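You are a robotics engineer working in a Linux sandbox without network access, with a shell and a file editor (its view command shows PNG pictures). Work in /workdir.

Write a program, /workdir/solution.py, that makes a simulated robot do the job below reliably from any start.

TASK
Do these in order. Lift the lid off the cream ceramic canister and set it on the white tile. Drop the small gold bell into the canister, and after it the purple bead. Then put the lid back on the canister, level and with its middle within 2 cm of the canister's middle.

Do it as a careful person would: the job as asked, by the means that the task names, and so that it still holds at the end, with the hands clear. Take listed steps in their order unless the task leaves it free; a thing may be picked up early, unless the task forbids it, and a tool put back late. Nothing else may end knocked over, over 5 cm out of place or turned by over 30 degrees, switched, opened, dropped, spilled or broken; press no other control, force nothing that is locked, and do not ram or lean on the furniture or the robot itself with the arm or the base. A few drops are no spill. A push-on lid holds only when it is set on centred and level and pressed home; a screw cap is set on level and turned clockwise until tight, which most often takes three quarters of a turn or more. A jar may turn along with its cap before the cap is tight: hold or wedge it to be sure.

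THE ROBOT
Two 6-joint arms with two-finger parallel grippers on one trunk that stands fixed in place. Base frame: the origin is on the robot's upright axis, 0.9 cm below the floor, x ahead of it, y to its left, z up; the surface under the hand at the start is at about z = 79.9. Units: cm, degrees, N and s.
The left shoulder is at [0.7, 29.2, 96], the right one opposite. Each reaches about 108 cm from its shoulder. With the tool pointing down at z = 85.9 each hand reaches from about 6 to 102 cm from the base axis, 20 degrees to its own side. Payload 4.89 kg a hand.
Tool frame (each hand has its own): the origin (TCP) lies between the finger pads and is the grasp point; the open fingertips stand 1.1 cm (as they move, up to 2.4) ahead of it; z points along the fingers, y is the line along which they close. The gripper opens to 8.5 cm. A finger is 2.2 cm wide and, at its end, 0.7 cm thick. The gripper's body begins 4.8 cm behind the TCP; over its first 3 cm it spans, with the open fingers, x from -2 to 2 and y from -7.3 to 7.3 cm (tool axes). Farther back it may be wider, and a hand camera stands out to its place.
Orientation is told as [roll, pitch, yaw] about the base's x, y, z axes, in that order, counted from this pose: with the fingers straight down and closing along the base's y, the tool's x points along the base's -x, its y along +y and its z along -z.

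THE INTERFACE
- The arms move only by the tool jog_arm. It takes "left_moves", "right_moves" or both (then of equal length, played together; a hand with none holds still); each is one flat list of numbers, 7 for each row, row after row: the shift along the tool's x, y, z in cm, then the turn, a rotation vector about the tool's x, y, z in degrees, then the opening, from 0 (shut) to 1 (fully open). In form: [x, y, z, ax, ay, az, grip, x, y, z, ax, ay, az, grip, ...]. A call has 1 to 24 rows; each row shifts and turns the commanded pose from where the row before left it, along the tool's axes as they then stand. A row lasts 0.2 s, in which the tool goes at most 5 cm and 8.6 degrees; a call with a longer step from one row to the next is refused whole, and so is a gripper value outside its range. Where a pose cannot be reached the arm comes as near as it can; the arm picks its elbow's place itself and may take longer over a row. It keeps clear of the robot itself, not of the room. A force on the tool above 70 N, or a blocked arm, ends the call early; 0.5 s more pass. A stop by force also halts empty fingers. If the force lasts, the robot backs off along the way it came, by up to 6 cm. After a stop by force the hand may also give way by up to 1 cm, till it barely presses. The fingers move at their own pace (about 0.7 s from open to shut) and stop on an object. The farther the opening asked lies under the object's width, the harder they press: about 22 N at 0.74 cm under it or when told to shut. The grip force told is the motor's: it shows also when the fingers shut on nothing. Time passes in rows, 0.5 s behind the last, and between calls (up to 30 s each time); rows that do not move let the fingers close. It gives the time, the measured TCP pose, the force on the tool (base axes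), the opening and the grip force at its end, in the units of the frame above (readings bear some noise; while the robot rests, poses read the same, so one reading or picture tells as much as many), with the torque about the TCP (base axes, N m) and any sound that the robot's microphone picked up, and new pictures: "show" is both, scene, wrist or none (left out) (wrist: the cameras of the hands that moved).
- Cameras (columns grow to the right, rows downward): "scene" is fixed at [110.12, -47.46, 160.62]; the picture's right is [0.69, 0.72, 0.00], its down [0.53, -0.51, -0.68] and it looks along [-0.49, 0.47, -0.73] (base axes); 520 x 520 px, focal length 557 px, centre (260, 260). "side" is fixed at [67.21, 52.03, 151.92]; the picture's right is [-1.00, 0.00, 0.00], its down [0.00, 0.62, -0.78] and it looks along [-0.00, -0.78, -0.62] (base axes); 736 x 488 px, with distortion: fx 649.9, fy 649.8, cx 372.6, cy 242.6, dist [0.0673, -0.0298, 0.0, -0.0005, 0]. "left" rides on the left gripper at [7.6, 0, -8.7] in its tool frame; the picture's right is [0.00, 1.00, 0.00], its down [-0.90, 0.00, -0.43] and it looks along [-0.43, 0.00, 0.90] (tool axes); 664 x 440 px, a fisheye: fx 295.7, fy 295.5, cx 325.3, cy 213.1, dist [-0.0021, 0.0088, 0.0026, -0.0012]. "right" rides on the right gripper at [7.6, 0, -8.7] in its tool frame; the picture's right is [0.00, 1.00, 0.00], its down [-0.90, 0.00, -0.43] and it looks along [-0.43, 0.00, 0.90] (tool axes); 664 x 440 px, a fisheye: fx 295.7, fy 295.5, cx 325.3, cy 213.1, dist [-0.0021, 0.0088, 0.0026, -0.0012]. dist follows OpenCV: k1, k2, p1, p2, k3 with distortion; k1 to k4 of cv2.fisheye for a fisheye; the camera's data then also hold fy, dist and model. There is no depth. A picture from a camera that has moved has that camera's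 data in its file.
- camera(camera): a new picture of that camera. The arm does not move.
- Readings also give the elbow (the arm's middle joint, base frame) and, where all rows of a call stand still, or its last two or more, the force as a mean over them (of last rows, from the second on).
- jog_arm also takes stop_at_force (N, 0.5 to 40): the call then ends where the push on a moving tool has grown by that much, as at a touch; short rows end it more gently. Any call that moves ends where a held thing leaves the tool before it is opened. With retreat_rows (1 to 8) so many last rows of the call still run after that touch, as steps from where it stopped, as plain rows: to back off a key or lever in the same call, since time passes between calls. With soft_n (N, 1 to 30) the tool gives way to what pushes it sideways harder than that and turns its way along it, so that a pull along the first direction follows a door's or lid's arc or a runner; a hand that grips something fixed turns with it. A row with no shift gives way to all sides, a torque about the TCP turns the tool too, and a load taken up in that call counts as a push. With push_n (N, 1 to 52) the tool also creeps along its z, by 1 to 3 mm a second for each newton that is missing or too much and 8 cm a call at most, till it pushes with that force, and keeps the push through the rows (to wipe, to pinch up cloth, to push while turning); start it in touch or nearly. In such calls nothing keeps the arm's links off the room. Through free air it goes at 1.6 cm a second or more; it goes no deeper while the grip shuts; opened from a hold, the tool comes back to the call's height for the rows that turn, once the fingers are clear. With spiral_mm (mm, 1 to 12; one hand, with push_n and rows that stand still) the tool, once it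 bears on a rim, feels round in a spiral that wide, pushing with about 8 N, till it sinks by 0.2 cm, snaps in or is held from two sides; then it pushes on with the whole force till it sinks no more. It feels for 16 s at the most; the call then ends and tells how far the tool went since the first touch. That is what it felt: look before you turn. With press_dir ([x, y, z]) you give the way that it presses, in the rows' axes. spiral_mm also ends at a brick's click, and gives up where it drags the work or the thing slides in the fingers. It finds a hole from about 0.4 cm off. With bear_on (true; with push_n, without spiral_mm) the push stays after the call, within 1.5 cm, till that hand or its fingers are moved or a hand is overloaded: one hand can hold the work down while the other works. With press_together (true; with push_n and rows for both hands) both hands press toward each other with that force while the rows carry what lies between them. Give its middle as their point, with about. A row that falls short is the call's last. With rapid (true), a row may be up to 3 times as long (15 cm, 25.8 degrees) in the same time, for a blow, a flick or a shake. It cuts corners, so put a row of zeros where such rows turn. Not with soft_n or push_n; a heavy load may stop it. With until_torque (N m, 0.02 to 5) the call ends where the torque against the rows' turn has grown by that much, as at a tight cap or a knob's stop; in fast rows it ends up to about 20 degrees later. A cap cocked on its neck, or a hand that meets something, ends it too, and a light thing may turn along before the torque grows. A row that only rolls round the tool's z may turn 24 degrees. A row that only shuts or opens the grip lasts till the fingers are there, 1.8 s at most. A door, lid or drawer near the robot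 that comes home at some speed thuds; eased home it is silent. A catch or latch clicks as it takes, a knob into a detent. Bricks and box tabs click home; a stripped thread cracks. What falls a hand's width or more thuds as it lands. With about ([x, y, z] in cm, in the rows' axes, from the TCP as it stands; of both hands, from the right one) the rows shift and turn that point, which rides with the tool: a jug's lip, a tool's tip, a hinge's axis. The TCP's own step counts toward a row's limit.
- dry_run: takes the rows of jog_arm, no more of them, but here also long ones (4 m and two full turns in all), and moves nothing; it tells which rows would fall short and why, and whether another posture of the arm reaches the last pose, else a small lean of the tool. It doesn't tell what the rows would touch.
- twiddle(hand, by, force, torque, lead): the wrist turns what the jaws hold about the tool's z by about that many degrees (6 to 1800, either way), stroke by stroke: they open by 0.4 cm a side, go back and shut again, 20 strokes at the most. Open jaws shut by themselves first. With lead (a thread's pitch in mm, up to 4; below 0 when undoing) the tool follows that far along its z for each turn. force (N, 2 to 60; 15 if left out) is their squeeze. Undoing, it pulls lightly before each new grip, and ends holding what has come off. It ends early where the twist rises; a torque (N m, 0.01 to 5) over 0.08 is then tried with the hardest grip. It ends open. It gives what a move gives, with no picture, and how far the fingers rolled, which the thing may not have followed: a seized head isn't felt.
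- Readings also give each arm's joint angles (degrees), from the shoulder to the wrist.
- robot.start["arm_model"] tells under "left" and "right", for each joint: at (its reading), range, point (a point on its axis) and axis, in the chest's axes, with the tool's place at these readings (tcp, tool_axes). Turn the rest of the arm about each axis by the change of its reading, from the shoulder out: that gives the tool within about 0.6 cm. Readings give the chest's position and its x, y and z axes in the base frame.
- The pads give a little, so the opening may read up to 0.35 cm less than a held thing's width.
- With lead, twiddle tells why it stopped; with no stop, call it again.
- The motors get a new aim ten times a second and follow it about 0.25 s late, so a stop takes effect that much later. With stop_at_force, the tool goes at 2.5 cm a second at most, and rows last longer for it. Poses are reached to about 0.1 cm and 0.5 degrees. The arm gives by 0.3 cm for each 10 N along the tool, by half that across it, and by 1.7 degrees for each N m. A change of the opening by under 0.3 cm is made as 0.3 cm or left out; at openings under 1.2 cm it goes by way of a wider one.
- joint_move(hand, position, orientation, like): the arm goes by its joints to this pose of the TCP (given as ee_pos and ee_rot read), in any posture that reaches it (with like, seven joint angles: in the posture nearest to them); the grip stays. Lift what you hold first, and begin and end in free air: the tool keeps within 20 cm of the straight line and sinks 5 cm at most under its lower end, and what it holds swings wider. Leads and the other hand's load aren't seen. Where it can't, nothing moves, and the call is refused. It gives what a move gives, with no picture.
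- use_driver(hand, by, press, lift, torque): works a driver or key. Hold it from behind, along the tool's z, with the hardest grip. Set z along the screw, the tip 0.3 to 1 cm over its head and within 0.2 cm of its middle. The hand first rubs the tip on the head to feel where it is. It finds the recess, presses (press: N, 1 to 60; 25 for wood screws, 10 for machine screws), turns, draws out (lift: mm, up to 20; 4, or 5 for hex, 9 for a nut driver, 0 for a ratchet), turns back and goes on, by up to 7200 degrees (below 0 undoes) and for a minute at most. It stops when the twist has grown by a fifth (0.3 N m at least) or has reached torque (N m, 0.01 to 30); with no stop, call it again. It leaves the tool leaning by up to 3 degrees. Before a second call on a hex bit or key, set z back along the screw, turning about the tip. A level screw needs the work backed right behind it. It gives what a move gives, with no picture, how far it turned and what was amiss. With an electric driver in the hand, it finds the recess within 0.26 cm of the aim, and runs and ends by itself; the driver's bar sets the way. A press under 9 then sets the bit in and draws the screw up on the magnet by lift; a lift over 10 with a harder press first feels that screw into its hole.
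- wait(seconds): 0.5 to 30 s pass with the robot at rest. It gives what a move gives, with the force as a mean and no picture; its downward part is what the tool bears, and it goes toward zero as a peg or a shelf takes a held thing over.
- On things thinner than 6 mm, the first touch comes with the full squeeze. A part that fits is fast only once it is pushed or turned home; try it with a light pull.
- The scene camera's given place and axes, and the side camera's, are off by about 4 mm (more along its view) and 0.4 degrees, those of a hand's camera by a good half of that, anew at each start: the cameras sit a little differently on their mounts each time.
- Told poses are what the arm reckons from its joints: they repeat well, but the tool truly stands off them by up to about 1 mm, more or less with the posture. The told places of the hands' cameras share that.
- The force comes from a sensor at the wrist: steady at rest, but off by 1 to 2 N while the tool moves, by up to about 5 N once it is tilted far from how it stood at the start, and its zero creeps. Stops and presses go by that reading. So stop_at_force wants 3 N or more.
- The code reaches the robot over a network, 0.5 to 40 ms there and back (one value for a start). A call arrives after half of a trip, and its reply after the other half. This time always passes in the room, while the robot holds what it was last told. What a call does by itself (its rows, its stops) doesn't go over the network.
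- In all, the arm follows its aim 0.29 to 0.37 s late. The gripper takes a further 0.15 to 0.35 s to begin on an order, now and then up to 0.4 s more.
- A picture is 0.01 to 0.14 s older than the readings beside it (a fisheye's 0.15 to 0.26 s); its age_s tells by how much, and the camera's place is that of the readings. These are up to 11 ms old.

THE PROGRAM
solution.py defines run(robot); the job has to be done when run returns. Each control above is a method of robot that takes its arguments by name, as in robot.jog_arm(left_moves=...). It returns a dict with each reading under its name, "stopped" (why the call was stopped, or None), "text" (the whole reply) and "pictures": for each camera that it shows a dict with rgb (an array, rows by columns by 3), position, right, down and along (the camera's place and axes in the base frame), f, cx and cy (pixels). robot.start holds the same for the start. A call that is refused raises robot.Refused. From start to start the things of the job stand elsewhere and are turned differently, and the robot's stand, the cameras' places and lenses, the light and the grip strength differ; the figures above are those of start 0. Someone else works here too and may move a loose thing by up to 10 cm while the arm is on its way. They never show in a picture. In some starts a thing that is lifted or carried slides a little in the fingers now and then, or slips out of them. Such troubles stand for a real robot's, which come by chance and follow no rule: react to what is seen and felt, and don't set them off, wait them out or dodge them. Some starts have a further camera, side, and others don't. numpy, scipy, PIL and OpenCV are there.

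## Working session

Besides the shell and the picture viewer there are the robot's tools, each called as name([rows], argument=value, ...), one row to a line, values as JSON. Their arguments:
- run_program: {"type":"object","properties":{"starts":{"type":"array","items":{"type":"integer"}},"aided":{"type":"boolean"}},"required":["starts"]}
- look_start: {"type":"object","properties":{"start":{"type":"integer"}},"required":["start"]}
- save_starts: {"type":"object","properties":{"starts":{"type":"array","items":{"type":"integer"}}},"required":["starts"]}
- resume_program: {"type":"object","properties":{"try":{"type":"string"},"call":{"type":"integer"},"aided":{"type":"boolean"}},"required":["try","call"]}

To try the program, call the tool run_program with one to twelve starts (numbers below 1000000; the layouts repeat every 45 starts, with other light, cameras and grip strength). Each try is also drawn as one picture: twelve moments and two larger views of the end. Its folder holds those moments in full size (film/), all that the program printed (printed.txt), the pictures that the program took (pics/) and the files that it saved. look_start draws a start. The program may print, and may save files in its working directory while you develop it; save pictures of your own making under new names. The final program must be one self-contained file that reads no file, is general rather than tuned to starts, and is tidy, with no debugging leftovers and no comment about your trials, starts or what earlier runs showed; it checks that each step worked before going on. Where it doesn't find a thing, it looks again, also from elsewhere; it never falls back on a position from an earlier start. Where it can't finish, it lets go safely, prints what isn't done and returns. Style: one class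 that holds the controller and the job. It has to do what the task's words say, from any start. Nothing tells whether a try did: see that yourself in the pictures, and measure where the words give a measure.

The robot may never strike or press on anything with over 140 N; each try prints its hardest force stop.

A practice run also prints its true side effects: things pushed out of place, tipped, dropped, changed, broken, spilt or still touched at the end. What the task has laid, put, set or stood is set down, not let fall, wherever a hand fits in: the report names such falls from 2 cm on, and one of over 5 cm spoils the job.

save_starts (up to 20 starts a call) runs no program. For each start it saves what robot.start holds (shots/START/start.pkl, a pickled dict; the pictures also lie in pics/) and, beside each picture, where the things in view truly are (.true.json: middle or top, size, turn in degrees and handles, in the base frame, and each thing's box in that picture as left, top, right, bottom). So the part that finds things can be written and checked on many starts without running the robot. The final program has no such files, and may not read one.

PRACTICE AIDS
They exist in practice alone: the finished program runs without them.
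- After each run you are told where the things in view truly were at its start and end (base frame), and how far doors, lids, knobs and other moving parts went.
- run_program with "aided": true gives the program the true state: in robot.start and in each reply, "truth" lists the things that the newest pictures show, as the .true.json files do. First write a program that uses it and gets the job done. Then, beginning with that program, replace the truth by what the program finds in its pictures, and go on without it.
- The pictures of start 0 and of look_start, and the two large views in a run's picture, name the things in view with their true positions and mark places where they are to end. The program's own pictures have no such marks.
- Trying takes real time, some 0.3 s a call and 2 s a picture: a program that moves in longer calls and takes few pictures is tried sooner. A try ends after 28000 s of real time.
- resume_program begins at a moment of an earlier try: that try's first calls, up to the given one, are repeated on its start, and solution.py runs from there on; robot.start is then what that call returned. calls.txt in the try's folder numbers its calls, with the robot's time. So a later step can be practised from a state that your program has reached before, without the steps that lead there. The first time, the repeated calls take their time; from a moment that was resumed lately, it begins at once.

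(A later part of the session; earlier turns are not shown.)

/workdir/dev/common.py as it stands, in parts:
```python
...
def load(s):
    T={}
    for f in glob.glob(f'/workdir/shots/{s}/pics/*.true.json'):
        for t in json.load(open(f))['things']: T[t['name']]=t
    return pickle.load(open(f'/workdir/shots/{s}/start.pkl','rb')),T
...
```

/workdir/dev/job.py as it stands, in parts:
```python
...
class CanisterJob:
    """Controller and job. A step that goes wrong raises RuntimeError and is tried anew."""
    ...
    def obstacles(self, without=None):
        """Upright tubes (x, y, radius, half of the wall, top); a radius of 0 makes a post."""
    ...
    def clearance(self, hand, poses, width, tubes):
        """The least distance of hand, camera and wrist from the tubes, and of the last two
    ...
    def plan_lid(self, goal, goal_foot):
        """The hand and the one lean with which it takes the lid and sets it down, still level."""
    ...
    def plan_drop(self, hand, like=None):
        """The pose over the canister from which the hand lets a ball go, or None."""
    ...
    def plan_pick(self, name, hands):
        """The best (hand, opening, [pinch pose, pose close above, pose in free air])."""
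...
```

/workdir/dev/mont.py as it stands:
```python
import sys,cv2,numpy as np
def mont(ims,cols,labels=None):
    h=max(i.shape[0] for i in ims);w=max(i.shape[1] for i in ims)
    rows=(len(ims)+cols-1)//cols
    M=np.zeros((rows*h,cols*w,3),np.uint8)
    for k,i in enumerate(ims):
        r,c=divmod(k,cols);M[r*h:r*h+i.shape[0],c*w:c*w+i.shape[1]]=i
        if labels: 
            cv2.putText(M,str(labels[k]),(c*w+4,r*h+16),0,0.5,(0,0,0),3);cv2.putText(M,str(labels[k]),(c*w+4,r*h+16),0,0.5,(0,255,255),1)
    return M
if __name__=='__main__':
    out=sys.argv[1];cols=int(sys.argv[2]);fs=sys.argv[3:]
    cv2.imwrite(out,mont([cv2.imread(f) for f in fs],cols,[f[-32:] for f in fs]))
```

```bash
        hang = self.lid_in_hand(hand, self.look(hand))
        early = self.touch_down(hand, seat(), 1.2, 0.8)
        if early > 1.6:
            raise RuntimeError(f"the lid met something above the {goal}")
        del self.held[hand]
        self.at["lid"], self.lid_foot = self.at[goal], foot
        self.grip(hand, self.width(hand) + 0.6)
        self.grip(hand, KNOB_OPENING)
        self.go(hand, self.pose(hand) + 4.0 * UP, step=1.5)

    def move_lid(self, goal):
        """Put the lid on the tile or on the canister, and see that it is there."""
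        foot = TILE_HEIGHT if goal == "tile" else RIM_HEIGHT - LID_PLUG
        hand, heading, tilt = self.plan_lid(goal, foot)
        self.opening[hand] = KNOB_OPENING
        if goal == "tile":
            self.travel(hand, self.at_height(self.knob_pose(self.at[goal], foot, heading, tilt),
                                             self.table + 19.0))
            self.see(goal, self.look(hand))
        self.take_lid(hand, heading, tilt)
        if self.lid_foot > TILE_HEIGHT and goal == "tile":
            self.at["canister"] = self.at["lid"]
        self.set_lid(hand, goal, foot)
        picture = self.look(hand)
        self.see("lid", picture, within=3.0)
        self.withdraw(hand)
        if goal == "tile":
            self.see("tile", self.look(hand), within=3.0)
        if np.linalg.norm(self.at["lid"] - self.at[goal]) > (1.2 if goal == "tile" else 0.6):
            raise RuntimeError(f"the lid is off the middle of the {goal}")

    # ------------------------------------------------------------------ bell and bead

    def take_ball(self, name):
        """Pinch the bell or the bead off the table; gives the hand that holds it."""
        self.search(name, [self.look(camera) for camera in self.cameras])
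        hand, opening, poses = self.plan_pick(name, dict.fromkeys(HANDS, 0))
        for _ in range(4):
            self.opening[hand] = FULL_WIDTH
            self.travel(hand, poses[-1])
            picture = self.look(hand)
            self.see(name, picture)
            self.see_trinkets(picture, self.at[name])
            before = hand, poses[-1]
            hand, opening, poses = self.plan_pick(name, {h: float(h != hand) for h in HANDS})
            if hand == before[0] and np.linalg.norm((poses[-1] - before[1])[:2]) < 4.0:
                break
        pinch, close, free = poses
        self.opening[hand] = opening
        self.travel(hand, free)
        self.way_out[hand] = [free]
        self.go(hand, close, step=1.0, stop_at_force=8)
        planned = self.at[name]
        if self.see(name, self.look(hand), within=3.0) > 0.7:
            raise RuntimeError(f"the {name} has shifted")
        pinch = self.shifted(pinch, self.at[name] - planned)
        lift = PAD_GAP + self.lowest_point(pinch[4], 2 * BALL_RADIUS) - self.lowest_point(pinch[4], opening)
        if self.touch_down(hand, pinch - lift * UP, 0.6, 0.9) > 0.5:
            raise RuntimeError(f"the fingers met something beside the {name}")
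        self.go(hand, self.at_height(pinch, self.pose(hand)[2] + lift))
        self.grip(hand, 0.0)
        self.held[hand] = name
        self.check_hold(hand)
        self.go(hand, close, step=1.0)
        self.withdraw(hand)
        return hand

    def drop_ball(self, name):
        """Drop the bell or the bead into the canister, and see it lie there."""
        hand = self.take_ball(name)
        for _ in range(3):
            self.travel(hand, self.plan_drop(hand, self.pose(hand)))
            if self.see("canister", self.look(hand)) < 1.0:
                break
        heading, tilt = self.pose(hand)[3:]
        level = self.pinch_pose(self.at["canister"], self.table + RIM_HEIGHT, BALL_RADIUS, heading, tilt)
        opening = self.width(hand) + 1.2
        depth = next((depth for depth in (2.5, 2.0, 1.5, 1.0, 0.5)
                      if self.clearance(hand, level - depth * UP, opening, self.obstacles()) > 0.8), 0.0)
        self.way_out[hand] = [self.at_height(level, self.cruise_height())]
        self.go(hand, level + 1.5 * UP, level - depth * UP, step=1.0, stop_at_force=6)
        del self.held[hand]
        self.grip(hand, opening)
        self.withdraw(hand)
        if name not in self.look_inside(hand):
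            raise RuntimeError(f"the {name} is not to be seen in the canister")

    def look_inside(self, hand):
        """With the camera over the open canister: which of the balls lie in it."""
        pose = self.plan_drop(hand, self.pose(hand))
        camera = pose[:3] + self.axes(pose) @ [7.6, 0.0, -8.7]
        self.opening[hand] = FULL_WIDTH
        self.travel(hand, self.shifted(pose, self.at["canister"] - camera[:2]))
        self.grip(hand, FULL_WIDTH)
        picture = self.look(hand)
        self.see("canister", picture)
        return [name for name in BALL_MIDDLE
                if self.spot_near(name, picture, self.at["canister"], RIM_RADIUS - WALL,
                                  self.outline_height(name) + 0.3)[1] > SEEN[name]]

    # ------------------------------------------------------------------ the job

    def run(self):
        self.survey()
        self.move_lid("tile")
        self.drop_ball("bell")
        self.drop_ball("bead")
        self.move_lid("canister")
        for hand in HANDS:
            self.park(hand)


def run(robot):
    CanisterJob(robot).run()
E
cd dev && cat > t1.py <<'E'
from common import *
import job,time,types
E=[];ims=[]
for s in range(20):
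    d,T=load(s);J=job.CanisterJob(types.SimpleNamespace(start=d));t=time.time();J.survey();t=time.time()-t
    z0=T['canister']['foot_top_z'][0];e=lambda n,k:np.linalg.norm(J.at[n]-T[k]['centre'][:2])
    P=[J.prepare(c,p) for c,p in d['pictures'].items()];o=''
    for n,k in(('bell','jingle bell'),('bead','wooden bead'),('lid','canister'),('tile','fern tile')):
        J.at[n],ev=J.spot(n,P,J.outline_height(n))
        g=J.plane(job.AREA_MIDDLE,job.AREA_HALF,J.outline_height(n),.25);near=np.linalg.norm(g[...,:2]-T[k]['centre'][:2],axis=-1)<2.5
        M=[J.evidence(n,p,g).max(0) for p in P]
        o+=' | %s %.1f %.2f '%(n,e(n,k),ev)+(' '.join('%d/%d'%(100*m[near].max(),100*m[~near].max()) for m in M) if n[0]=='b' else '')
    print(s,'%.1fs dz %.1f'%(t,J.table-z0),J.mount_error['left'].round(2),J.mount_error['right'].round(2),o)
    E.append([J.mount_error['left'],J.mount_error['right']])
print(np.mean(E,0),np.std(E,0))
E
python3 t1.py
```

```text
0 2.9s dz 0.1 [-0.14  0.2   0.28] [-0.06  0.08  0.08]  | bell 0.6 1.49 77/6 85/24 21/50 85/11 | bead 0.4 1.89 92/11 72/25 63/2 92/12 | lid 0.5 2.38  | tile 0.4 2.31 
1 2.8s dz -0.1 [ 0.12  0.06 -0.28] [ 0.36 -0.14  0.1 ]  | bell 0.1 1.32 75/6 24/48 78/39 77/15 | bead 0.1 1.75 94/6 0/20 73/1 84/56 | lid 0.1 2.59  | tile 0.1 2.25 
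2 3.1s dz -0.4 [-0.24 -0.04  0.5 ] [ 0.18 -0.14  0.08]  | bell 0.1 1.65 59/9 82/21 76/46 80/13 | bead 0.0 1.77 94/3 0/16 78/1 91/7 | lid 0.3 2.63  | tile 0.1 2.21 
3 2.8s dz 0.7 [0.16 0.16 0.46] [ 0.58 -0.06 -0.28]  | bell 0.7 1.65 78/21 70/32 86/48 78/12 | bead 0.6 1.24 84/8 0/8 68/6 80/14 | lid 0.7 2.16  | tile 0.5 2.18 
4 2.6s dz -0.4 [ 0.02 -0.06  0.16] [-0.02 -0.34  0.28]  | bell 0.3 1.51 76/4 0/37 86/8 78/9 | bead 0.4 1.45 88/3 0/42 75/1 72/43 | lid 0.2 1.87  | tile 0.3 2.57 
5 2.6s dz 0.5 [-0.02  0.22 -0.02] [ 0.    0.04 -0.14]  | bell 0.6 1.55 78/9 0/37 88/48 84/5 | bead 0.5 1.66 91/5 0/14 75/7 84/5 | lid 0.4 2.06  | tile 0.4 2.38 
6 2.5s dz -0.6 [-0.1   0.12  0.5 ] [ 0.12  0.06 -0.22]  | bell 0.2 1.41 76/19 0/77 87/42 81/5 | bead 0.6 1.25 92/19 71/25 6/6 79/2 | lid 0.5 2.28  | tile 0.7 2.32 
7 2.8s dz -0.4 [ 0.12 -0.02  0.54] [-0.26 -0.02  0.26]  | bell 0.6 0.83 61/14 0/53 71/38 72/17 | bead 0.4 1.17 91/9 0/5 44/0 81/14 | lid 0.5 1.59  | tile 0.6 2.04 
8 2.6s dz -0.4 [0.18 0.14 0.2 ] [ 0.16 -0.06  0.12]  | bell 0.2 0.97 66/6 0/44 84/18 77/33 | bead 0.4 0.98 95/13 0/4 0/0 86/68 | lid 0.3 1.83  | tile 0.3 2.58 
9 2.4s dz 0.0 [ 0.28 -0.08 -0.16] [ 0.3   0.04 -0.3 ]  | bell 0.4 1.53 79/17 74/40 65/38 74/11 | bead 0.2 1.26 77/4 0/7 42/0 91/0 | lid 0.3 2.08  | tile 0.3 3.07 
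10 2.5s dz -0.3 [ 0.14 -0.08 -0.26] [0.04 0.02 0.38]  | bell 0.2 1.24 75/16 0/46 88/41 77/10 | bead 0.2 0.95 80/4 0/2 47/4 91/7 | lid 0.3 2.06  | tile 0.5 1.97 
11 2.5s dz 0.1 [ 0.14 -0.12  0.  ] [ 0.38  0.04 -0.28]  | bell 0.3 1.48 77/12 0/44 83/44 83/7 | bead 0.3 1.79 93/7 74/12 0/3 88/14 | lid 0.4 2.14  | tile 0.4 2.92 
12 2.8s dz -0.8 [-0.22 -0.02  0.06] [ 0.18  0.22 -0.5 ]  | bell 0.4 1.27 45/7 70/50 73/6 81/1 | bead 0.2 1.93 93/6 59/5 57/0 94/0 | lid 0.3 1.68  | tile 0.3 3.32 
13 2.9s dz -0.2 [ 0.1   0.26 -0.02] [-0.02 -0.26  0.54]  | bell 0.3 1.56 79/18 0/58 86/56 77/11 | bead 0.4 1.90 89/14 0/4 79/2 91/3 | lid 0.3 3.19  | tile 0.2 2.11 
14 2.5s dz 0.1 [-0.06  0.04  0.24] [0.24 0.14 0.22]  | bell 0.3 1.39 78/5 14/31 89/47 78/9 | bead 0.4 1.18 84/7 0/9 0/3 87/6 | lid 0.2 2.00  | tile 0.2 1.55 
15 2.6s dz 0.1 [-0.48  0.    0.88] [ 0.38 -0.06  0.1 ]  | bell 0.3 0.45 54/16 61/36 0/38 47/18 | bead 0.3 1.10 84/7 0/5 0/1 87/2 | lid 0.2 1.68  | tile 0.2 2.44 
16 2.7s dz 0.4 [-0.16  0.16 -0.1 ] [-0.02 -0.18 -0.18]  | bell 0.5 1.05 80/12 0/42 82/42 32/12 | bead 0.3 1.13 91/6 0/30 0/1 74/5 | lid 0.5 2.36  | tile 0.3 2.12 
17 2.7s dz 0.0 [-0.08  0.02 -0.34] [ 0.3   0.12 -0.16]  | bell 1.3 0.93 76/14 0/57 84/54 71/6 | bead 0.9 0.97 75/22 0/0 62/0 90/31 | lid 0.5 1.18  | tile 0.6 1.82 
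18 2.6s dz 0.3 [ 0.1   0.28 -0.04] [ 0.   -0.08  0.18]  | bell 0.3 1.25 77/15 0/55 76/65 84/22 | bead 0.4 1.68 92/9 0/25 83/4 88/3 | lid 0.6 1.40  | tile 0.5 1.94 
19 2.9s dz 0.4 [-0.18 -0.08 -0.08] [0.08 0.08 0.32]  | bell 0.2 1.18 77/19 65/43 72/19 63/12 | bead 0.2 1.79 97/8 73/2 0/10 87/8 | lid 0.0 2.08  | tile 0.3 2.92 
[[-0.016  0.058  0.126]
 [ 0.146 -0.025  0.03 ]] [[0.18084247 0.12196721 0.31394904]
 [0.19381434 0.13488884 0.26619542]]
```

```bash
cd /workdir/dev && cat > t2.py <<'E'
from common import *
import job,time,types,sys
np.set_printoptions(precision=1,suppress=True)
def mk(s):
    d,T=load(s);J=job.CanisterJob(types.SimpleNamespace(start=d));J.table=T['canister']['foot_top_z'][0]
    for n,k in(('bell','jingle bell'),('bead','wooden bead'),('lid','canister'),('canister','canister'),('tile','fern tile')): J.at[n]=np.array(T[k]['centre'][:2])
    J.tile_yaw=T['fern tile']['yaw'];return J
if __name__=='__main__':
  for s in range(20):
    J=mk(s);t=time.time();h,a,b=J.plan_lid('tile',.6)[:3];o='%d lid %s %.0f %.0f'%(s,h,a,b)
    J.at['lid']=J.at['tile'];J.lid_foot=.6;J.trinkets=[J.at['bead']]
    for n in('bell','bead'):
        try:
            h,w,P=J.plan_pick(n,{'left':0,'right':0});o+=' | %s %s w%.1f %s gap %.1f slant %.0f drop %s'%(n,h,w,P[0][3:],J.clearance(h,np.linspace(P[0],P[-1],20),w,J.obstacles(n)),np.linalg.norm((P[0]-P[-1])[:2]),J.plan_drop(h,P[-1])[3:])
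        except RuntimeError as e: o+=' | '+str(e)
    print(o,'%.1fs'%(time.time()-t))
E
python3 t2.py
cat > wrap.py <<'E'


# ---------------------------------------------------------------- development wrapper
np.set_printoptions(precision=2, suppress=True, linewidth=200)
_N = {"lid": "canister lid", "canister": "canister", "tile": "fern tile", "bell": "jingle bell", "bead": "wooden bead", "thimble": "thimble"}


class _Spy:
    def __init__(s, r):
        s.r, s.start, s.Refused, s.T = r, r.start, r.Refused, {}
        s.note(r.start)

    def note(s, x):
        for t in x.get("truth") or []:
            if t["name"] in _N.values():
                o = s.T.get(t["name"])
                if o is None or np.linalg.norm(np.subtract(o["centre"], t["centre"])) > 0.15 or abs(o["tilt"] - t["tilt"]) > 1:
                    print("        true", t["name"], t["centre"], "yaw", t["yaw"], "tilt", t["tilt"])
                s.T[t["name"]] = t

    def camera(s, **k):
        x = s.r.camera(**k)
        s.note(x)
        return x

    def wait(s, **k):
        return s.r.wait(**k)

    def jog_arm(s, **k):
        x = s.r.jog_arm(**k)
        h = "left" if "left_moves" in k else "right"
        heard = [l for l in x["text"].split("\n") if l.startswith("heard")]
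        print("    .", x["clock"], h[0], x[h + "_ee_pos"], x[h + "_ee_rot"], "F", x[h + "_contact_force"], "w", x[h + "_width"], (x["stopped"] or "")[:110].replace("the force on the tool changed by as much as was asked", "TOUCH"), *heard)
        return x


def _log(name):
    f = getattr(CanisterJob, name)

    def g(self, *a, **k):
        args = [x for x in a if isinstance(x, str)]
        try:
            r = f(self, *a, **k)
        except RuntimeError as e:
            print("!!", name, args, e)
            raise
        t = self.robot.T.get(_N.get(args[0])) if args else None
        extra = ""
        if t and name in ("see", "search"):
            extra = "ERR %s" % (self.at[args[0]] - t["centre"][:2])
        if name in ("touch_down", "survey") and "canister" in self.robot.T:
            extra = "tableERR %.2f" % (self.table - self.robot.T["canister"]["foot_top_z"][0])
        print("*", name, args, str(r).replace("np.float64", "").replace("np.float32", "").replace("array", "")[:150], extra)
        return r
    setattr(CanisterJob, name, g)


for _n in "survey search see spot_near fit_circle plan_lid plan_pick touch_down lid_in_hand look_inside see_trinkets".split():
    if hasattr(CanisterJob, _n):
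        _log(_n)


def run(robot):
    j = CanisterJob(_Spy(robot))
    j.run()
    print("mount", j.mount_error)
E
cat job.py wrap.py > ../solution.py
```

```text
0 lid right 33 22 | bell right w3.9 [30.8 17.5] gap 1.5 slant 0 drop [32.8 22.5] | bead left w3.9 [-44.   17.5] gap 3.0 slant 0 drop [-39.3  22.5] 0.2s
1 lid right 33 22 | bell left w3.9 [-27.6  17.5] gap 7.5 slant 0 drop [-37.8  25. ] | bead left w3.9 [-27.2  17.5] gap 8.6 slant 0 drop [-37.8  25. ] 0.2s
2 lid right 46 32 | bell left w3.9 [-38.9  17.5] gap 5.9 slant 0 drop [-26.9  22.5] | bead right w3.9 [39. 25.] gap 1.7 slant 3 drop [41.4 27.5] 0.4s
3 lid right 44 25 | bell left w3.9 [-30.3  17.5] gap 1.6 slant 0 drop [-30.1  22.5] | bead left w3.9 [-16.7  17.5] gap 8.6 slant 0 drop [-30.1  22.5] 0.2s
4 lid right 33 22 | bell left w3.9 [-20.8  17.5] gap 8.3 slant 0 drop [-33.9  22.5] | bead left w3.9 [-44.7  17.5] gap 1.3 slant 0 drop [-33.9  22.5] 0.2s
5 lid right 29 22 | bell left w3.9 [-34.5  17.5] gap 4.6 slant 0 drop [-37.4  30. ] | bead left w3.9 [-35.3  40. ] gap 1.7 slant 5 drop [-37.4  30. ] 0.4s
6 lid right 47 38 | bell left w3.9 [-81.2  27.5] gap 1.4 slant 3 drop [-45.8  22.5] | bead left w3.9 [ 1.6 22.5] gap 2.2 slant 3 drop [ 4.2 22.5] 1.2s
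7 lid left -32 30 | bell left w3.9 [-33.4  17.5] gap 5.5 slant 0 drop [-29.3  22.5] | bead left w3.9 [-25.3  17.5] gap 7.9 slant 0 drop [-29.3  22.5] 0.2s
8 lid right 35 25 | bell left w3.9 [-26.2  17.5] gap 4.8 slant 0 drop [-31.   22.5] | bead left w3.9 [-28.5  17.5] gap 4.0 slant 0 drop [-31.   22.5] 0.1s
9 lid right 43 22 | bell left w3.9 [-29.3  17.5] gap 8.6 slant 0 drop [-32.2  22.5] | bead left w3.9 [-49.6  17.5] gap 1.3 slant 0 drop [-37.2  22.5] 0.3s
10 lid right 35 25 | bell left w3.9 [-21.8  17.5] gap 1.3 slant 0 drop [-31.  25.] | bead left w3.9 [-29.2  17.5] gap 8.6 slant 0 drop [-36.  25.] 0.2s
11 lid left -42 42 | bell left w3.9 [-17.5  17.5] gap 5.4 slant 0 drop [-22.7  22.5] | bead right w3.9 [46.5 45. ] gap 1.3 slant 6 drop [42.2 40. ] 0.6s
12 lid left -42 22 | bell right w3.9 [20.1 17.5] gap 1.5 slant 0 drop [12.7 22.5] | bead left w3.9 [-24.9  17.5] gap 4.2 slant 0 drop [-26.4  22.5] 0.4s
13 lid right 40 22 | bell left w3.9 [-18.8  17.5] gap 8.6 slant 0 drop [-29.5  22.5] | bead left w3.9 [-25.8  17.5] gap 2.1 slant 0 drop [-29.5  22.5] 0.2s
14 lid left -39 22 | bell left w3.9 [-79.7  17.5] gap 1.4 slant 2 drop [-50.7  22.5] | bead left w3.9 [-72.9  52.5] gap 1.0 slant 8 drop [-30.7  22.5] 1.3s
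15 lid right 35 22 | bell right w3.9 [34.9 17.5] gap 1.2 slant 0 drop [39.8 22.5] | bead right w3.9 [60.4 47.5] gap 0.9 slant 7 drop [44.8 22.5] 1.1s
16 lid right 35 22 | bell left w3.9 [-32.9  17.5] gap 4.1 slant 0 drop [-35.7  22.5] | bead right w3.0 [91.5 52.5] gap 0.6 slant 0 drop [39.8 22.5] 2.0s
17 lid right 41 28 | bell left w3.9 [-55.8  25. ] gap 1.2 slant 3 drop [-41.9  22.5] | bead left w3.9 [-23.5  17.5] gap 2.2 slant 0 drop [-26.9  22.5] 0.4s
18 lid left -39 40 | bell left w3.9 [-18.3  17.5] gap 4.5 slant 0 drop [-29.4  25. ] | bead left w3.9 [-20.2  17.5] gap 5.2 slant 0 drop [-29.4  25. ] 0.2s
19 lid left -45 22 | bell left w3.9 [-17.8  17.5] gap 6.4 slant 0 drop [-19.9  22.5] | bead left w3.9 [-27.9  17.5] gap 6.6 slant 0 drop [-24.9  22.5] 0.2s
```

run_program(starts=[1,2,3,6,11,16], aided=true)

```text
start 1: the program ran to its end; ended at 129 s after 97 calls; force stops 0; side effects: none; picture: runs/003_start1/film.png
truly, at the start (base frame, cm): canister lid middle [94.0, -4.4, 90.5], turned 66.0 degrees; fern tile middle [94.5, -18.7, 79.4], turned 7.0 degrees; jingle bell middle [84.0, 17.2, 80.0], turned 111.0 degrees; canister middle [94.0, -4.4, 84.1], turned 66.0 degrees; wooden bead middle [93.9, 14.8, 79.9], turned -56.0 degrees
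truly, at the end (base frame, cm): canister lid middle [94.2, -4.5, 90.5], turned 67.0 degrees; fern tile middle [94.5, -18.7, 79.4], turned 7.0 degrees; jingle bell middle [93.6, -3.2, 80.1], turned -156.0 degrees; canister middle [94.0, -4.4, 84.1], turned 66.0 degrees; wooden bead middle [95.3, -6.8, 80.2], turned -21.0 degrees; quilting ruler middle [61.2, -44.0, 79.2], turned 177.0 degrees; chalk stick middle [72.2, -38.5, 81.5], turned 147.0 degrees; chalk stick middle [73.9, -39.7, 81.5], turned 147.0 degrees; chalk box middle [73.9, -39.7, 80.7], turned 147.0 degrees; chalk stick middle [75.7, -40.8, 81.5], turned 147.0 degrees
truly, parts that move: sewing cabinet lid turns from 0 (shut) to 180 (open) degrees: -0 at the start, -0 to -0 on the way, -0 at the end
0)) 
* fit_circle [] [ 94.6  -18.51  80.7 ] 
* see ['lid'] 0.22323980614858363 ERR [0.1  0.19]
* fit_circle [] [ 94.61 -18.52  80.73] 
    . 104.6 r [94.27, -18.73, 84.5] [-0.1, 22.4, -147.0] F [-0.1, 0.5, -0.3] w 4.15 
    . 107.3 r [94.28, -18.72, 83.95] [0.3, 22.7, -146.7] F [0.6, 0.0, 0.5] w 4.15 stopped in row 11 (right hand): TOUCH; the commanded pose now 
* touch_down ['right'] 0.13069885641955636 tableERR -0.27
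    . 108.1 r [94.28, -18.74, 84.24] [0.3, 22.7, -146.8] F [-0.1, 0.6, -0.3] w 4.15 
* spot_near ['lid'] (([ 94.5 , -18.41]), (0.813869), (0.0)) 
* fit_circle [] [ 94.62 -18.55  80.73] 
* see ['lid'] 0.052775800760649264 ERR [0.12 0.15]
    . 109.3 r [94.29, -18.74, 84.35] [-0.1, 22.7, -146.9] F [0.3, 1.0, 2.3] w 2.15 
    . 110.5 r [94.28, -18.75, 85.76] [-0.2, 22.7, -147.0] F [-0.4, -0.3, -1.4] w 2.15 
    . 112.4 r [94.18, -18.74, 95.85] [0.3, 22.6, -146.8] F [-0.1, 0.1, -1.0] w 2.15 
        true canister lid [94.4, -18.6, 93.1] yaw 67.0 tilt 0
* spot_near ['lid'] (([ 94.51, -18.53]), (0.87026757), (0.0)) 
* fit_circle [] [ 94.5  -18.52  92.21] 
* lid_in_hand ['right'] [ 0.32  0.22 -3.64] 
    . 114.6 r [93.9, -4.51, 95.84] [-0.2, 22.7, -146.9] F [-0.1, -0.2, -0.5] w 2.15 
    . 115.4 r [93.99, -4.61, 95.96] [0.4, 22.6, -146.7] F [0.3, 0.0, -1.3] w 2.15 
        true canister lid [94.2, -4.5, 93.2] yaw 67.0 tilt 0
* spot_near ['lid'] (([94.12, -4.2 ]), (0.82982385), (0.0)) 
* fit_circle [] [94.28 -4.4  92.28] 
* lid_in_hand ['right'] [ 0.29  0.21 -3.68] 
    . 116.7 r [94.02, -4.6, 94.56] [-0.2, 22.7, -146.9] F [0.2, 0.3, -0.9] w 2.15 
    . 120.7 r [93.98, -4.58, 93.25] [-0.1, 22.7, -146.9] F [-0.4, 0.1, -0.1] w 2.12 stopped in row 17 (right hand): TOUCH; the commanded pose now 
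* touch_down ['right'] -0.16140758301283142 tableERR -0.27
    . 121.9 r [93.98, -4.58, 93.24] [-0.1, 22.7, -146.9] F [-0.4, 0.0, -0.5] w 2.75 
    . 123.5 r [93.98, -4.57, 93.24] [-0.1, 22.7, -146.9] F [-0.3, 0.2, -0.3] w 4.15 
    . 124.7 r [93.95, -4.58, 97.24] [-0.1, 22.7, -146.9] F [-0.4, 0.2, -0.6] w 4.15 
        true canister lid [94.2, -4.5, 90.5] yaw 67.0 tilt 0
* spot_near ['lid'] (([94.28, -4.36]), (0.9699734), (0.0)) 
* fit_circle [] [94.31 -4.35 89.54] 
* see ['lid'] 0.027601743515112482 ERR [0.11 0.15]
    . 125.5 r [93.98, -4.6, 97.8] [-0.1, 22.7, -146.9] F [0.2, 0.7, 0.1] w 4.15 
    . 128.9 r [49.89, -33.78, 111.99] [0.6, 0.1, -167.1] F [0.2, -0.8, 0.3] w 4.15 
mount {'left': array([ 0.12,  0.06, -0.28]), 'right': array([ 0.36, -0.14,  0.1 ])}

start 2: the program crashed; ended at 105 s after 74 calls; force stops 0; side effects: none; picture: runs/003_start2/film.png
truly, at the start (base frame, cm): canister lid middle [86.8, 17.5, 90.8], turned 66.0 degrees; fern tile middle [86.8, -19.9, 79.7], turned 124.0 degrees; jingle bell middle [77.1, 2.8, 80.4], turned -33.0 degrees; canister middle [86.8, 17.5, 84.4], turned 66.0 degrees; wooden bead middle [94.3, 7.0, 80.2], turned -156.0 degrees; chalk stick middle [68.2, -39.9, 81.8], turned 145.0 degrees; chalk stick middle [69.9, -41.1, 81.8], turned 145.0 degrees; chalk box middle [69.9, -41.1, 81.0], turned 145.0 degrees; chalk stick middle [71.7, -42.3, 81.8], turned 145.0 degrees; quilting ruler middle [57.1, -45.0, 79.5], turned 175.0 degrees; pin jar middle [87.6, -46.2, 93.4], turned -115.0 degrees; sewing cabinet lid middle [78.9, -5.6, 78.5], turned to -0.0 degrees (shut 0.0, open 180.0)
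truly, at the end (base frame, cm): canister lid middle [86.9, -19.8, 81.9], turned 62.0 degrees; fern tile middle [86.8, -19.9, 79.7], turned 124.0 degrees; jingle bell middle [87.2, 16.3, 80.4], turned 50.0 degrees; canister middle [86.8, 17.5, 84.4], turned 66.0 degrees; wooden bead middle [85.1, 19.2, 80.6], turned 178.0 degrees; thimble middle [96.5, 10.8, 80.4], turned 175.0 degrees; sewing cabinet lid middle [78.9, -5.6, 78.5], turned to -0.0 degrees (shut 0.0, open 180.0)
truly, parts that move: sewing cabinet lid turns from 0 (shut) to 180 (open) degrees: -0 at the start, -0 to -0 on the way, -0 at the end
-1.4] w 3.88 
    . 86.8 r [93.35, 6.42, 85.07] [-0.2, 25.2, -141.0] F [-0.5, -0.6, -1.7] w 3.88 
* spot_near ['bead'] (([94.3,  7.2]), (0.77062714), (0.0)) 
* see ['bead'] 0.10000000000003695 ERR [0.  0.2]
    . 88.7 r [93.85, 6.78, 82.3] [-0.2, 24.7, -141.0] F [0.0, -0.4, -1.5] w 3.88 
    . 90.9 r [93.89, 6.81, 81.92] [0.2, 24.7, -140.9] F [0.0, 0.5, -0.3] w 3.88 stopped in row 9 (right hand): TOUCH; the commanded pose now l
* touch_down ['right'] 0.15831515912320526 tableERR -0.16
    . 91.8 r [93.88, 6.81, 82.12] [0.3, 25.2, -140.8] F [0.2, 0.2, -1.9] w 3.88 
    . 93.2 r [93.88, 6.81, 82.12] [0.3, 25.2, -140.9] F [0.3, 0.1, -2.2] w 1.63 
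    . 94.5 r [93.42, 6.42, 85.06] [-0.3, 25.2, -141.1] F [-0.2, 0.0, -1.7] w 1.63 
    . 96.2 r [91.81, 5.06, 94.23] [0.3, 24.8, -140.4] F [0.5, -0.6, -2.0] w 1.63 
    . 98.1 r [86.52, 17.1, 94.3] [-0.4, 27.7, -134.0] F [-0.9, -0.2, -1.5] w 1.63 
        true wooden bead [86.6, 17.1, 92.4] yaw -163.0 tilt 7
* spot_near ['canister'] (([86.9 , 17.87]), (0.8023429), (0.0)) 
* fit_circle [] [86.77 17.76 89.2 ] 
* see ['canister'] 0.3231848062576925 ERR [-0.03  0.26]
    . 100.2 r [86.42, 17.39, 91.01] [0.2, 27.6, -133.8] F [-0.4, -0.6, -1.1] w 1.63 
    . 101.5 r [86.42, 17.38, 91.01] [0.2, 27.6, -133.8] F [-0.6, -0.5, -1.1] w 2.89 
    . 102.6 r [86.41, 17.34, 94.26] [0.2, 27.6, -133.8] F [0.2, -0.5, -1.9] w 2.89 
    . 104.3 r [84.69, 15.97, 94.25] [-0.4, 27.3, -138.5] F [0.0, 0.0, -1.9] w 8.51 
    . 105.2 r [84.69, 15.98, 94.25] [-0.4, 27.3, -138.5] F [0.1, 0.0, -1.7] w 8.51 
        true wooden bead [85.1, 19.2, 80.6] yaw 178.0 tilt 180
* spot_near ['canister'] (([86.97, 17.76]), (0.9320739), (0.0)) 
* fit_circle [] [86.81 17.71 89.25] 
* see ['canister'] 0.06616349163240015 ERR [0.01 0.21]
* spot_near ['bell'] (([87.16, 16.66]), (0.8129827), (0.0)) 
* spot_near ['bead'] (([85.06, 19.36]), (0.3311582), (0.0)) 
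* look_inside ['right'] ['bell'] 
Traceback (most recent call last):
  File "solution.py", line 847, in run
    j.run()
    ~~~~~^^
  File "solution.py", line 775, in run
    self.drop_ball("bead")
    ~~~~~~~~~~~~~~^^^^^^^^
  File "solution.py", line 754, in drop_ball
    raise RuntimeError(f"the {name} is not to be seen in the canister")
RuntimeError: the bead is not to be seen in the canister

start 3: the program ran to its end; ended at 137 s after 99 calls; force stops 0; side effects: none; picture: runs/003_start3/film.png
truly, at the start (base frame, cm): canister lid middle [86.8, 12.4, 90.7], turned 147.0 degrees; fern tile middle [94.2, -5.1, 79.6], turned 133.0 degrees; jingle bell middle [83.2, 20.9, 80.2], turned 2.0 degrees; canister middle [86.8, 12.4, 84.3], turned 147.0 degrees; wooden bead middle [96.8, 31.3, 80.1], turned 161.0 degrees; chalk stick middle [75.8, -30.5, 81.7], turned 154.0 degrees; quilting ruler middle [65.6, -37.2, 79.4], turned -176.0 degrees; chalk stick middle [77.7, -31.4, 81.7], turned 154.0 degrees
truly, at the end (base frame, cm): canister lid middle [93.8, 7.3, 90.7], turned 146.0 degrees; fern tile middle [94.2, -5.1, 79.6], turned 133.0 degrees; jingle bell middle [93.0, 7.4, 80.3], turned 62.0 degrees; canister middle [93.8, 7.5, 84.3], turned 146.0 degrees; wooden bead middle [93.1, 4.6, 80.4], turned 105.0 degrees; quilting ruler middle [65.6, -37.2, 79.4], turned -176.0 degrees; chalk stick middle [75.8, -30.5, 81.7], turned 154.0 degrees; chalk stick middle [77.7, -31.4, 81.7], turned 154.0 degrees; chalk box middle [77.7, -31.4, 80.9], turned 154.0 degrees; chalk stick middle [79.6, -32.3, 81.7], turned 154.0 degrees
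truly, parts that move: sewing cabinet lid turns from 0 (shut) to 180 (open) degrees: -0 at the start, -0 to -0 on the way, -0 at the end
([94.44, -4.67]), (0.74173397), (0.0)) 
* fit_circle [] [94.4  -4.75 81.03] 
* see ['lid'] 0.23473581124293594 ERR [0.1  0.15]
* fit_circle [] [94.38 -4.75 81.02] 
    . 112.0 r [93.93, -5.1, 84.78] [0.5, 32.5, -140.5] F [1.6, -2.0, -0.2] w 4.22 
    . 114.6 r [93.96, -5.12, 84.22] [0.1, 32.3, -140.2] F [1.6, -1.9, 0.9] w 4.22 stopped in row 10 (right hand): TOUCH; the commanded pose now 
* touch_down ['right'] 0.13701562933187006 tableERR -0.17
    . 115.5 r [93.98, -5.12, 84.53] [0.0, 32.3, -140.2] F [1.4, -1.9, -0.8] w 4.22 
* spot_near ['lid'] (([94.5 , -4.85]), (0.76375973), (0.0)) 
* fit_circle [] [94.41 -4.75 81.1 ] 
* see ['lid'] 0.018992092881624227 ERR [0.11 0.15]
    . 116.8 r [93.89, -5.12, 84.63] [-0.2, 32.6, -140.3] F [0.5, -1.3, 1.8] w 2.18 
    . 118.1 r [93.89, -5.13, 86.04] [-0.3, 32.6, -140.4] F [1.5, -1.6, -1.3] w 2.18 
    . 120.0 r [93.96, -5.09, 96.15] [0.0, 32.2, -140.2] F [1.3, -1.6, -1.4] w 2.18 
        true canister lid [94.3, -4.8, 93.3] yaw 147.0 tilt 0
* spot_near ['lid'] (([94.4 , -4.72]), (0.8185224), (0.0)) 
* fit_circle [] [94.34 -4.64 92.55] 
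* lid_in_hand ['right'] [ 0.38  0.45 -3.6 ] 
    . 122.2 r [93.54, 7.04, 96.26] [0.2, 32.7, -140.2] F [1.0, -2.3, -1.1] w 2.18 
    . 123.0 r [93.53, 7.06, 96.1] [0.0, 32.0, -140.3] F [1.4, -1.9, -1.0] w 2.18 
        true canister lid [93.9, 7.3, 93.2] yaw 146.0 tilt 1
* spot_near ['lid'] (([93.97,  7.43]), (0.7882482), (0.0)) 
* fit_circle [] [93.9   7.47 92.48] 
* lid_in_hand ['right'] [ 0.37  0.41 -3.62] 
    . 124.4 r [93.57, 7.08, 94.9] [0.0, 32.1, -140.3] F [1.0, -1.2, -0.9] w 2.18 
    . 128.7 r [93.49, 7.03, 93.55] [-0.1, 32.1, -140.3] F [1.5, -1.5, 0.6] w 2.18 stopped in row 19 (right hand): TOUCH; the commanded pose now 
* touch_down ['right'] -0.10488178807094073 tableERR -0.17
    . 130.0 r [93.49, 7.03, 93.54] [-0.1, 32.1, -140.3] F [1.7, -1.6, -0.7] w 2.86 
    . 131.3 r [93.49, 7.03, 93.54] [-0.1, 32.1, -140.3] F [1.3, -1.5, -0.3] w 4.25 
    . 132.6 r [93.47, 7.02, 97.5] [-0.1, 32.1, -140.3] F [1.1, -1.8, -0.8] w 4.25 
        true canister lid [93.8, 7.3, 90.7] yaw 146.0 tilt 0
* spot_near ['lid'] (([93.89,  7.48]), (0.8536651), (0.0)) 
* fit_circle [] [93.86  7.48 89.87] 
* see ['lid'] 0.03049126447169467 ERR [0.06 0.18]
    . 133.5 r [93.5, 7.03, 98.18] [-0.1, 32.2, -140.3] F [1.8, -1.9, -0.6] w 4.25 
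    . 137.2 r [50.05, -34.07, 111.98] [0.2, 0.4, -165.9] F [0.9, 0.3, 0.1] w 4.25 
mount {'left': array([0.16, 0.16, 0.46]), 'right': array([ 0.58, -0.06, -0.28])}

start 6: the program ran to its end; ended at 150 s after 99 calls; force stops 0; side effects: none; picture: runs/003_start6/film.png
truly, at the start (base frame, cm): canister lid middle [87.9, 18.8, 91.0], turned -180.0 degrees; fern tile middle [92.2, -18.6, 79.9], turned 6.0 degrees; jingle bell middle [97.6, 23.9, 80.6], turned 180.0 degrees; canister middle [87.9, 18.8, 84.6], turned -180.0 degrees; wooden bead middle [100.6, 10.5, 80.4], turned -97.0 degrees
truly, at the end (base frame, cm): canister lid middle [87.9, 18.6, 91.0], turned -179.0 degrees; fern tile middle [92.2, -18.6, 79.9], turned 6.0 degrees; jingle bell middle [85.5, 20.0, 81.0], turned -138.0 degrees; canister middle [87.9, 18.8, 84.6], turned -180.0 degrees; wooden bead middle [86.7, 21.2, 80.8], turned 175.0 degrees; quilting ruler middle [73.8, -39.8, 79.7], turned -173.0 degrees
truly, parts that move: sewing cabinet lid turns from 0 (shut) to 180 (open) degrees: -0 at the start, -0 to -0 on the way, -0 at the end
0)) 
* fit_circle [] [ 92.61 -18.36  81.2 ] 
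* see ['lid'] 0.45800451085828414 ERR [0.11 0.14]
* fit_circle [] [ 92.6  -18.36  81.23] 
    . 122.9 r [92.15, -18.86, 84.94] [-0.1, 37.5, -133.5] F [-2.1, -0.5, 0.5] w 4.2 
    . 125.4 r [92.14, -18.88, 84.43] [0.1, 37.7, -133.4] F [-1.8, -0.2, 1.3] w 4.2 stopped in row 10 (right hand): TOUCH; the commanded pose now 
* touch_down ['right'] 0.17883125199895744 tableERR -0.19
    . 126.3 r [92.15, -18.88, 84.71] [0.1, 37.6, -133.4] F [-2.1, -0.4, -0.4] w 4.2 
* spot_near ['lid'] (([ 92.71, -18.26]), (0.6983268), (0.0)) 
* fit_circle [] [ 92.52 -18.55  81.67] 
* see ['lid'] 0.20575370868478565 ERR [ 0.02 -0.05]
    . 127.6 r [92.14, -18.89, 84.83] [0.0, 37.7, -133.5] F [-1.8, -0.3, 2.3] w 2.04 
    . 128.8 r [92.16, -18.86, 86.27] [0.1, 37.6, -133.4] F [-2.0, -0.6, -1.4] w 2.04 
    . 130.7 r [92.19, -18.84, 96.4] [0.1, 37.6, -133.4] F [-2.1, -0.5, -1.2] w 2.04 
        true canister lid [92.5, -18.5, 93.7] yaw -180.0 tilt 0
* spot_near ['lid'] (([ 92.85, -18.36]), (0.6782512), (0.0)) 
* fit_circle [] [ 92.67 -18.37  92.69] 
* lid_in_hand ['right'] [ 0.48  0.47 -3.71] 
    . 135.2 r [87.54, 18.32, 96.36] [0.1, 37.6, -133.4] F [-2.4, -0.5, -1.2] w 2.0 
    . 136.1 r [87.63, 18.3, 96.51] [0.1, 37.6, -133.4] F [-2.4, -0.7, -1.1] w 2.0 
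        true canister lid [87.9, 18.6, 93.8] yaw -179.0 tilt 3
* spot_near ['lid'] (([88.09, 18.98]), (0.7369286), (0.0)) 
* fit_circle [] [88.11 18.81 92.82] 
* lid_in_hand ['right'] [ 0.48  0.51 -3.69] 
    . 137.4 r [87.64, 18.4, 95.23] [0.1, 37.6, -133.4] F [-2.1, -0.2, -0.4] w 2.0 
    . 141.7 r [87.59, 18.35, 93.75] [0.1, 37.6, -133.5] F [-2.2, -0.4, 1.3] w 2.0 stopped in row 19 (right hand): TOUCH; the commanded pose now 
* touch_down ['right'] -0.24995990477360408 tableERR -0.19
    . 143.0 r [87.59, 18.35, 93.75] [0.1, 37.6, -133.5] F [-2.4, -0.3, 0.0] w 2.6 
    . 144.2 r [87.59, 18.35, 93.74] [0.1, 37.6, -133.5] F [-2.5, -0.6, 0.0] w 4.2 
    . 145.5 r [87.61, 18.33, 97.78] [0.1, 37.6, -133.5] F [-2.0, -0.5, -0.7] w 4.2 
        true canister lid [87.9, 18.6, 91.0] yaw -179.0 tilt 0
* spot_near ['lid'] (([88.11, 18.62]), (0.7306576), (0.0)) 
* fit_circle [] [88.01 18.73 90.21] 
* see ['lid'] 0.1407135831535832 ERR [0.11 0.13]
    . 146.4 r [87.59, 18.36, 98.42] [-0.8, 37.7, -134.0] F [-2.3, -0.5, -0.7] w 4.2 
    . 150.1 r [50.15, -34.09, 112.37] [0.1, 0.7, -166.4] F [-0.4, 1.0, 0.0] w 4.2 
mount {'left': array([-0.1 ,  0.12,  0.5 ]), 'right': array([ 0.12,  0.06, -0.22])}

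start 11: the program crashed; ended at 112 s after 78 calls; force stops 0; side effects: none; picture: runs/003_start11/film.png
truly, at the start (base frame, cm): canister lid middle [94.5, 13.8, 90.3], turned -45.0 degrees; fern tile middle [89.5, -20.4, 79.2], turned -94.0 degrees; jingle bell middle [101.9, 29.3, 79.9], turned 66.0 degrees; canister middle [94.5, 13.8, 83.9], turned -45.0 degrees; wooden bead middle [100.9, 5.3, 79.7], turned -66.0 degrees
truly, at the end (base frame, cm): canister lid middle [89.6, -20.5, 81.4], turned -44.0 degrees; fern tile middle [89.5, -20.4, 79.2], turned -94.0 degrees; canister middle [94.5, 13.8, 83.9], turned -45.0 degrees; wooden bead middle [91.8, 12.3, 80.1], turned -12.0 degrees; label dispenser middle [104.4, -21.1, 83.9], turned 160.0 degrees; chalk stick middle [82.6, -33.0, 81.3], turned 155.0 degrees; chalk stick middle [80.7, -32.1, 81.3], turned 155.0 degrees; chalk box middle [80.7, -32.1, 80.5], turned 155.0 degrees; chalk stick middle [78.8, -31.2, 81.3], turned 155.0 degrees; pin jar middle [98.9, -34.1, 93.0], turned -105.0 degrees; wooden caddy middle [101.6, -36.9, 86.4], turned -175.0 degrees; pin jar middle [104.9, -33.6, 93.0], turned 16.0 degrees; ribbon spool middle [87.5, -41.6, 80.0], turned 98.0 degrees; marker middle [98.6, -42.3, 86.5], turned 75.0 degrees; sewing cabinet lid middle [83.6, 4.4, 78.0], turned to -0.0 degrees (shut 0.0, open 180.0); marker middle [107.0, -41.6, 86.5], turned -72.0 degrees
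truly, parts that move: sewing cabinet lid turns from 0 (shut) to 180 (open) degrees: -0 at the start, -0 to -0 on the way, -0 at the end
.2, 39.9, -137.3] F [1.8, -3.7, 1.3] w 1.88 
        true wooden bead [94.4, 13.6, 91.9] yaw -69.0 tilt 5
* spot_near ['canister'] (([94.75, 13.92]), (0.738074), (0.0)) 
* fit_circle [] [94.61 13.78 88.67] 
* see ['canister'] 0.08230314908002609 ERR [ 0.11 -0.02]
    . 97.5 r [93.93, 13.26, 90.91] [-0.4, 39.8, -137.7] F [1.7, -3.4, 1.3] w 1.88 
    . 98.5 r [93.93, 13.26, 90.91] [-0.4, 39.8, -137.7] F [1.6, -3.6, 1.1] w 3.08 
    . 99.4 r [94.03, 13.29, 93.77] [0.2, 39.9, -137.3] F [1.7, -3.7, 1.2] w 3.08 
    . 100.8 r [94.45, 13.63, 93.72] [0.1, 40.0, -137.8] F [1.5, -3.6, 1.0] w 8.48 
    . 101.6 r [94.45, 13.62, 93.75] [0.1, 40.0, -137.8] F [1.6, -3.6, 0.7] w 8.48 
        true wooden bead [91.8, 12.3, 80.1] yaw -12.0 tilt 107
* spot_near ['canister'] (([94.61, 13.78]), (0.95762813), (0.0)) 
* fit_circle [] [94.59 13.83 88.69] 
* see ['canister'] 0.0508440052046673 ERR [0.09 0.03]
* spot_near ['bell'] (([95.44, 11.98]), (0.70341384), (0.0)) 
* spot_near ['bead'] (([91.74, 12.28]), (0.6492991), (0.0)) 
* look_inside ['right'] ['bell', 'bead'] 
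* plan_lid ['canister'] ('left', (-46.80870915490692), (45.0)) 
    . 105.8 r [49.93, -34.0, 111.65] [-0.2, 0.2, -166.7] F [0.3, 0.0, -0.6] w 8.48 
    . 110.0 l [89.08, -20.02, 97.82] [0.2, 44.8, 133.2] F [-0.4, 0.8, 1.2] w 4.24 
* spot_near ['lid'] (([ 90.03, -20.8 ]), (0.8951643), (0.0)) 
* fit_circle [] [ 89.93 -20.83  80.78] 
* see ['lid'] 0.37810827564962873 ERR [ 0.33 -0.33]
    . 112.0 l [89.47, -20.26, 86.91] [0.0, 45.1, 133.3] F [-0.3, 0.6, 1.3] w 4.24 
* spot_near ['lid'] (([ 89.83, -20.93]), (0.41185725), (0.0)) 
!! see ['lid'] the lid is not where it was
Traceback (most recent call last):
  File "solution.py", line 847, in run
    j.run()
    ~~~~~^^
  File "solution.py", line 776, in run
    self.move_lid("canister")
    ~~~~~~~~~~~~~^^^^^^^^^^^^
  File "solution.py", line 688, in move_lid
    self.take_lid(hand, heading, tilt)
    ~~~~~~~~~~~~~^^^^^^^^^^^^^^^^^^^^^
  File "solution.py", line 630, in take_lid
    self.see("lid", picture, within=1.5)
    ~~~~~~~~^^^^^^^^^^^^^^^^^^^^^^^^^^^^
  File "solution.py", line 825, in g
    r = f(self, *a, **k)
  File "solution.py", line 478, in see
    raise RuntimeError(f"the {name} is not where it was")
RuntimeError: the lid is not where it was

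start 16: the program crashed; ended at 87 s after 61 calls; force stops 0; side effects: none; picture: runs/003_start16/film.png
truly, at the start (base frame, cm): canister lid middle [85.6, -5.3, 91.0], turned -56.0 degrees; fern tile middle [86.5, -20.9, 79.9], turned -11.0 degrees; jingle bell middle [85.7, 8.3, 80.6], turned -144.0 degrees; canister middle [85.6, -5.2, 84.6], turned -56.0 degrees; wooden bead middle [94.3, -7.2, 80.4], turned 11.0 degrees; chalk stick middle [72.5, -42.3, 82.0], turned 150.0 degrees
truly, at the end (base frame, cm): canister lid middle [86.7, -20.9, 82.1], turned -56.0 degrees; fern tile middle [86.5, -20.9, 79.9], turned -11.0 degrees; jingle bell middle [84.0, -3.5, 80.6], turned 115.0 degrees; canister middle [85.6, -5.2, 84.6], turned -56.0 degrees; wooden bead middle [94.3, -7.2, 80.4], turned 11.0 degrees; sewing cabinet lid middle [80.2, -7.2, 78.7], turned to -0.0 degrees (shut 0.0, open 180.0); thimble middle [96.3, 10.7, 80.7], turned -180.0 degrees; label dispenser middle [98.8, -34.3, 84.6], turned 155.0 degrees; pin jar middle [92.6, -46.8, 93.7], turned -110.0 degrees; pin jar middle [98.6, -46.9, 93.7], turned 11.0 degrees; chalk stick middle [74.3, -43.4, 82.0], turned 150.0 degrees; chalk stick middle [72.5, -42.3, 82.0], turned 150.0 degrees; chalk stick middle [76.2, -44.4, 82.0], turned 150.0 degrees; chalk box middle [74.3, -43.4, 81.2], turned 150.0 degrees; wooden caddy middle [95.1, -49.9, 87.1], turned 180.0 degrees
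truly, parts that move: sewing cabinet lid turns from 0 (shut) to 180 (open) degrees: -0 at the start, -0 to -0 on the way, -0 at the end
0.1, 0.6, -0.4] w 2.41 
    . 65.2 l [85.27, -5.25, 94.43] [0.1, 22.7, 144.3] F [-0.1, 0.2, -1.0] w 2.41 
    . 66.8 l [82.93, -3.01, 94.49] [-0.2, 23.0, 138.9] F [-0.3, 0.5, -0.6] w 8.48 
    . 67.6 l [82.93, -3.01, 94.48] [-0.2, 23.0, 138.9] F [-0.1, 0.1, -0.5] w 8.48 
        true jingle bell [84.0, -3.5, 80.6] yaw 115.0 tilt 90
* spot_near ['canister'] (([85.71, -5.26]), (0.9473107), (0.0)) 
* fit_circle [] [85.75 -5.35 89.31] 
* see ['canister'] 0.11606640042409037 ERR [ 0.15 -0.15]
* spot_near ['bell'] (([84.1, -3.6]), (0.58737695), (0.0)) 
* spot_near ['bead'] (([82. , -7.1]), (5.0607906e-17), (0.0)) 
* look_inside ['left'] ['bell'] 
* search ['bead'] 80.28311134178416 ERR [-0.05 -0.3 ]
* plan_pick ['bead'] ('right', 3.0, [([94.28, -8.64, 81.96, 91.35, 52.5 ]), ([94.28, -8.64, 84.96, 91.35, 52.5 ]), ([94.28, -8.64, 94.48, 91.35, 52.5 ])]) 
    . 72.9 l [49.96, 33.79, 112.64] [0.2, -0.1, 165.8] F [0.1, -0.3, -0.3] w 8.48 
    . 76.5 r [94.29, -8.68, 94.5] [0.0, 52.6, -88.6] F [-1.0, -1.8, 0.0] w 8.52 
* spot_near ['bead'] (([94.25, -7.2 ]), (0.8356137), (0.0)) 
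* see ['bead'] 0.3000000000002885 ERR [-0.05  0.  ]
* see_trinkets [] None 
* plan_pick ['bead'] ('right', 3.0, [([94.28, -8.34, 81.96, 91.52, 52.5 ]), ([94.28, -8.34, 84.96, 91.52, 52.5 ]), ([94.28, -8.34, 94.48, 91.52, 52.5 ])]) 
    . 80.4 r [94.27, -8.31, 94.51] [0.0, 52.6, -88.6] F [-0.3, -1.5, 0.2] w 3.04 
    . 84.8 r [94.39, -8.4, 85.57] [0.8, 52.3, -88.0] F [-0.5, -2.1, 0.6] w 3.04 
* spot_near ['bead'] (([94.25, -7.2 ]), (0.8613925), (0.0)) 
* see ['bead'] 5.783398860650275e-14 ERR [-0.05  0.  ]
    . 87.2 r [94.35, -8.14, 86.64] [2.0, 52.4, -86.6] F [-0.7, -1.7, -1.1] w 3.04 stopped in row 5 (right hand): the arm was blocked (forearm on something outside); the commanded pose is now t
* touch_down ['right'] 4.84418212861226 tableERR -0.12
Traceback (most recent call last):
  File "solution.py", line 847, in run
    j.run()
    ~~~~~^^
  File "solution.py", line 775, in run
    self.drop_ball("bead")
    ~~~~~~~~~~~~~~^^^^^^^^
  File "solution.py", line 738, in drop_ball
    hand = self.take_ball(name)
  File "solution.py", line 727, in take_ball
    raise RuntimeError(f"the fingers met something beside the {name}")
RuntimeError: the fingers met something beside the bead
```

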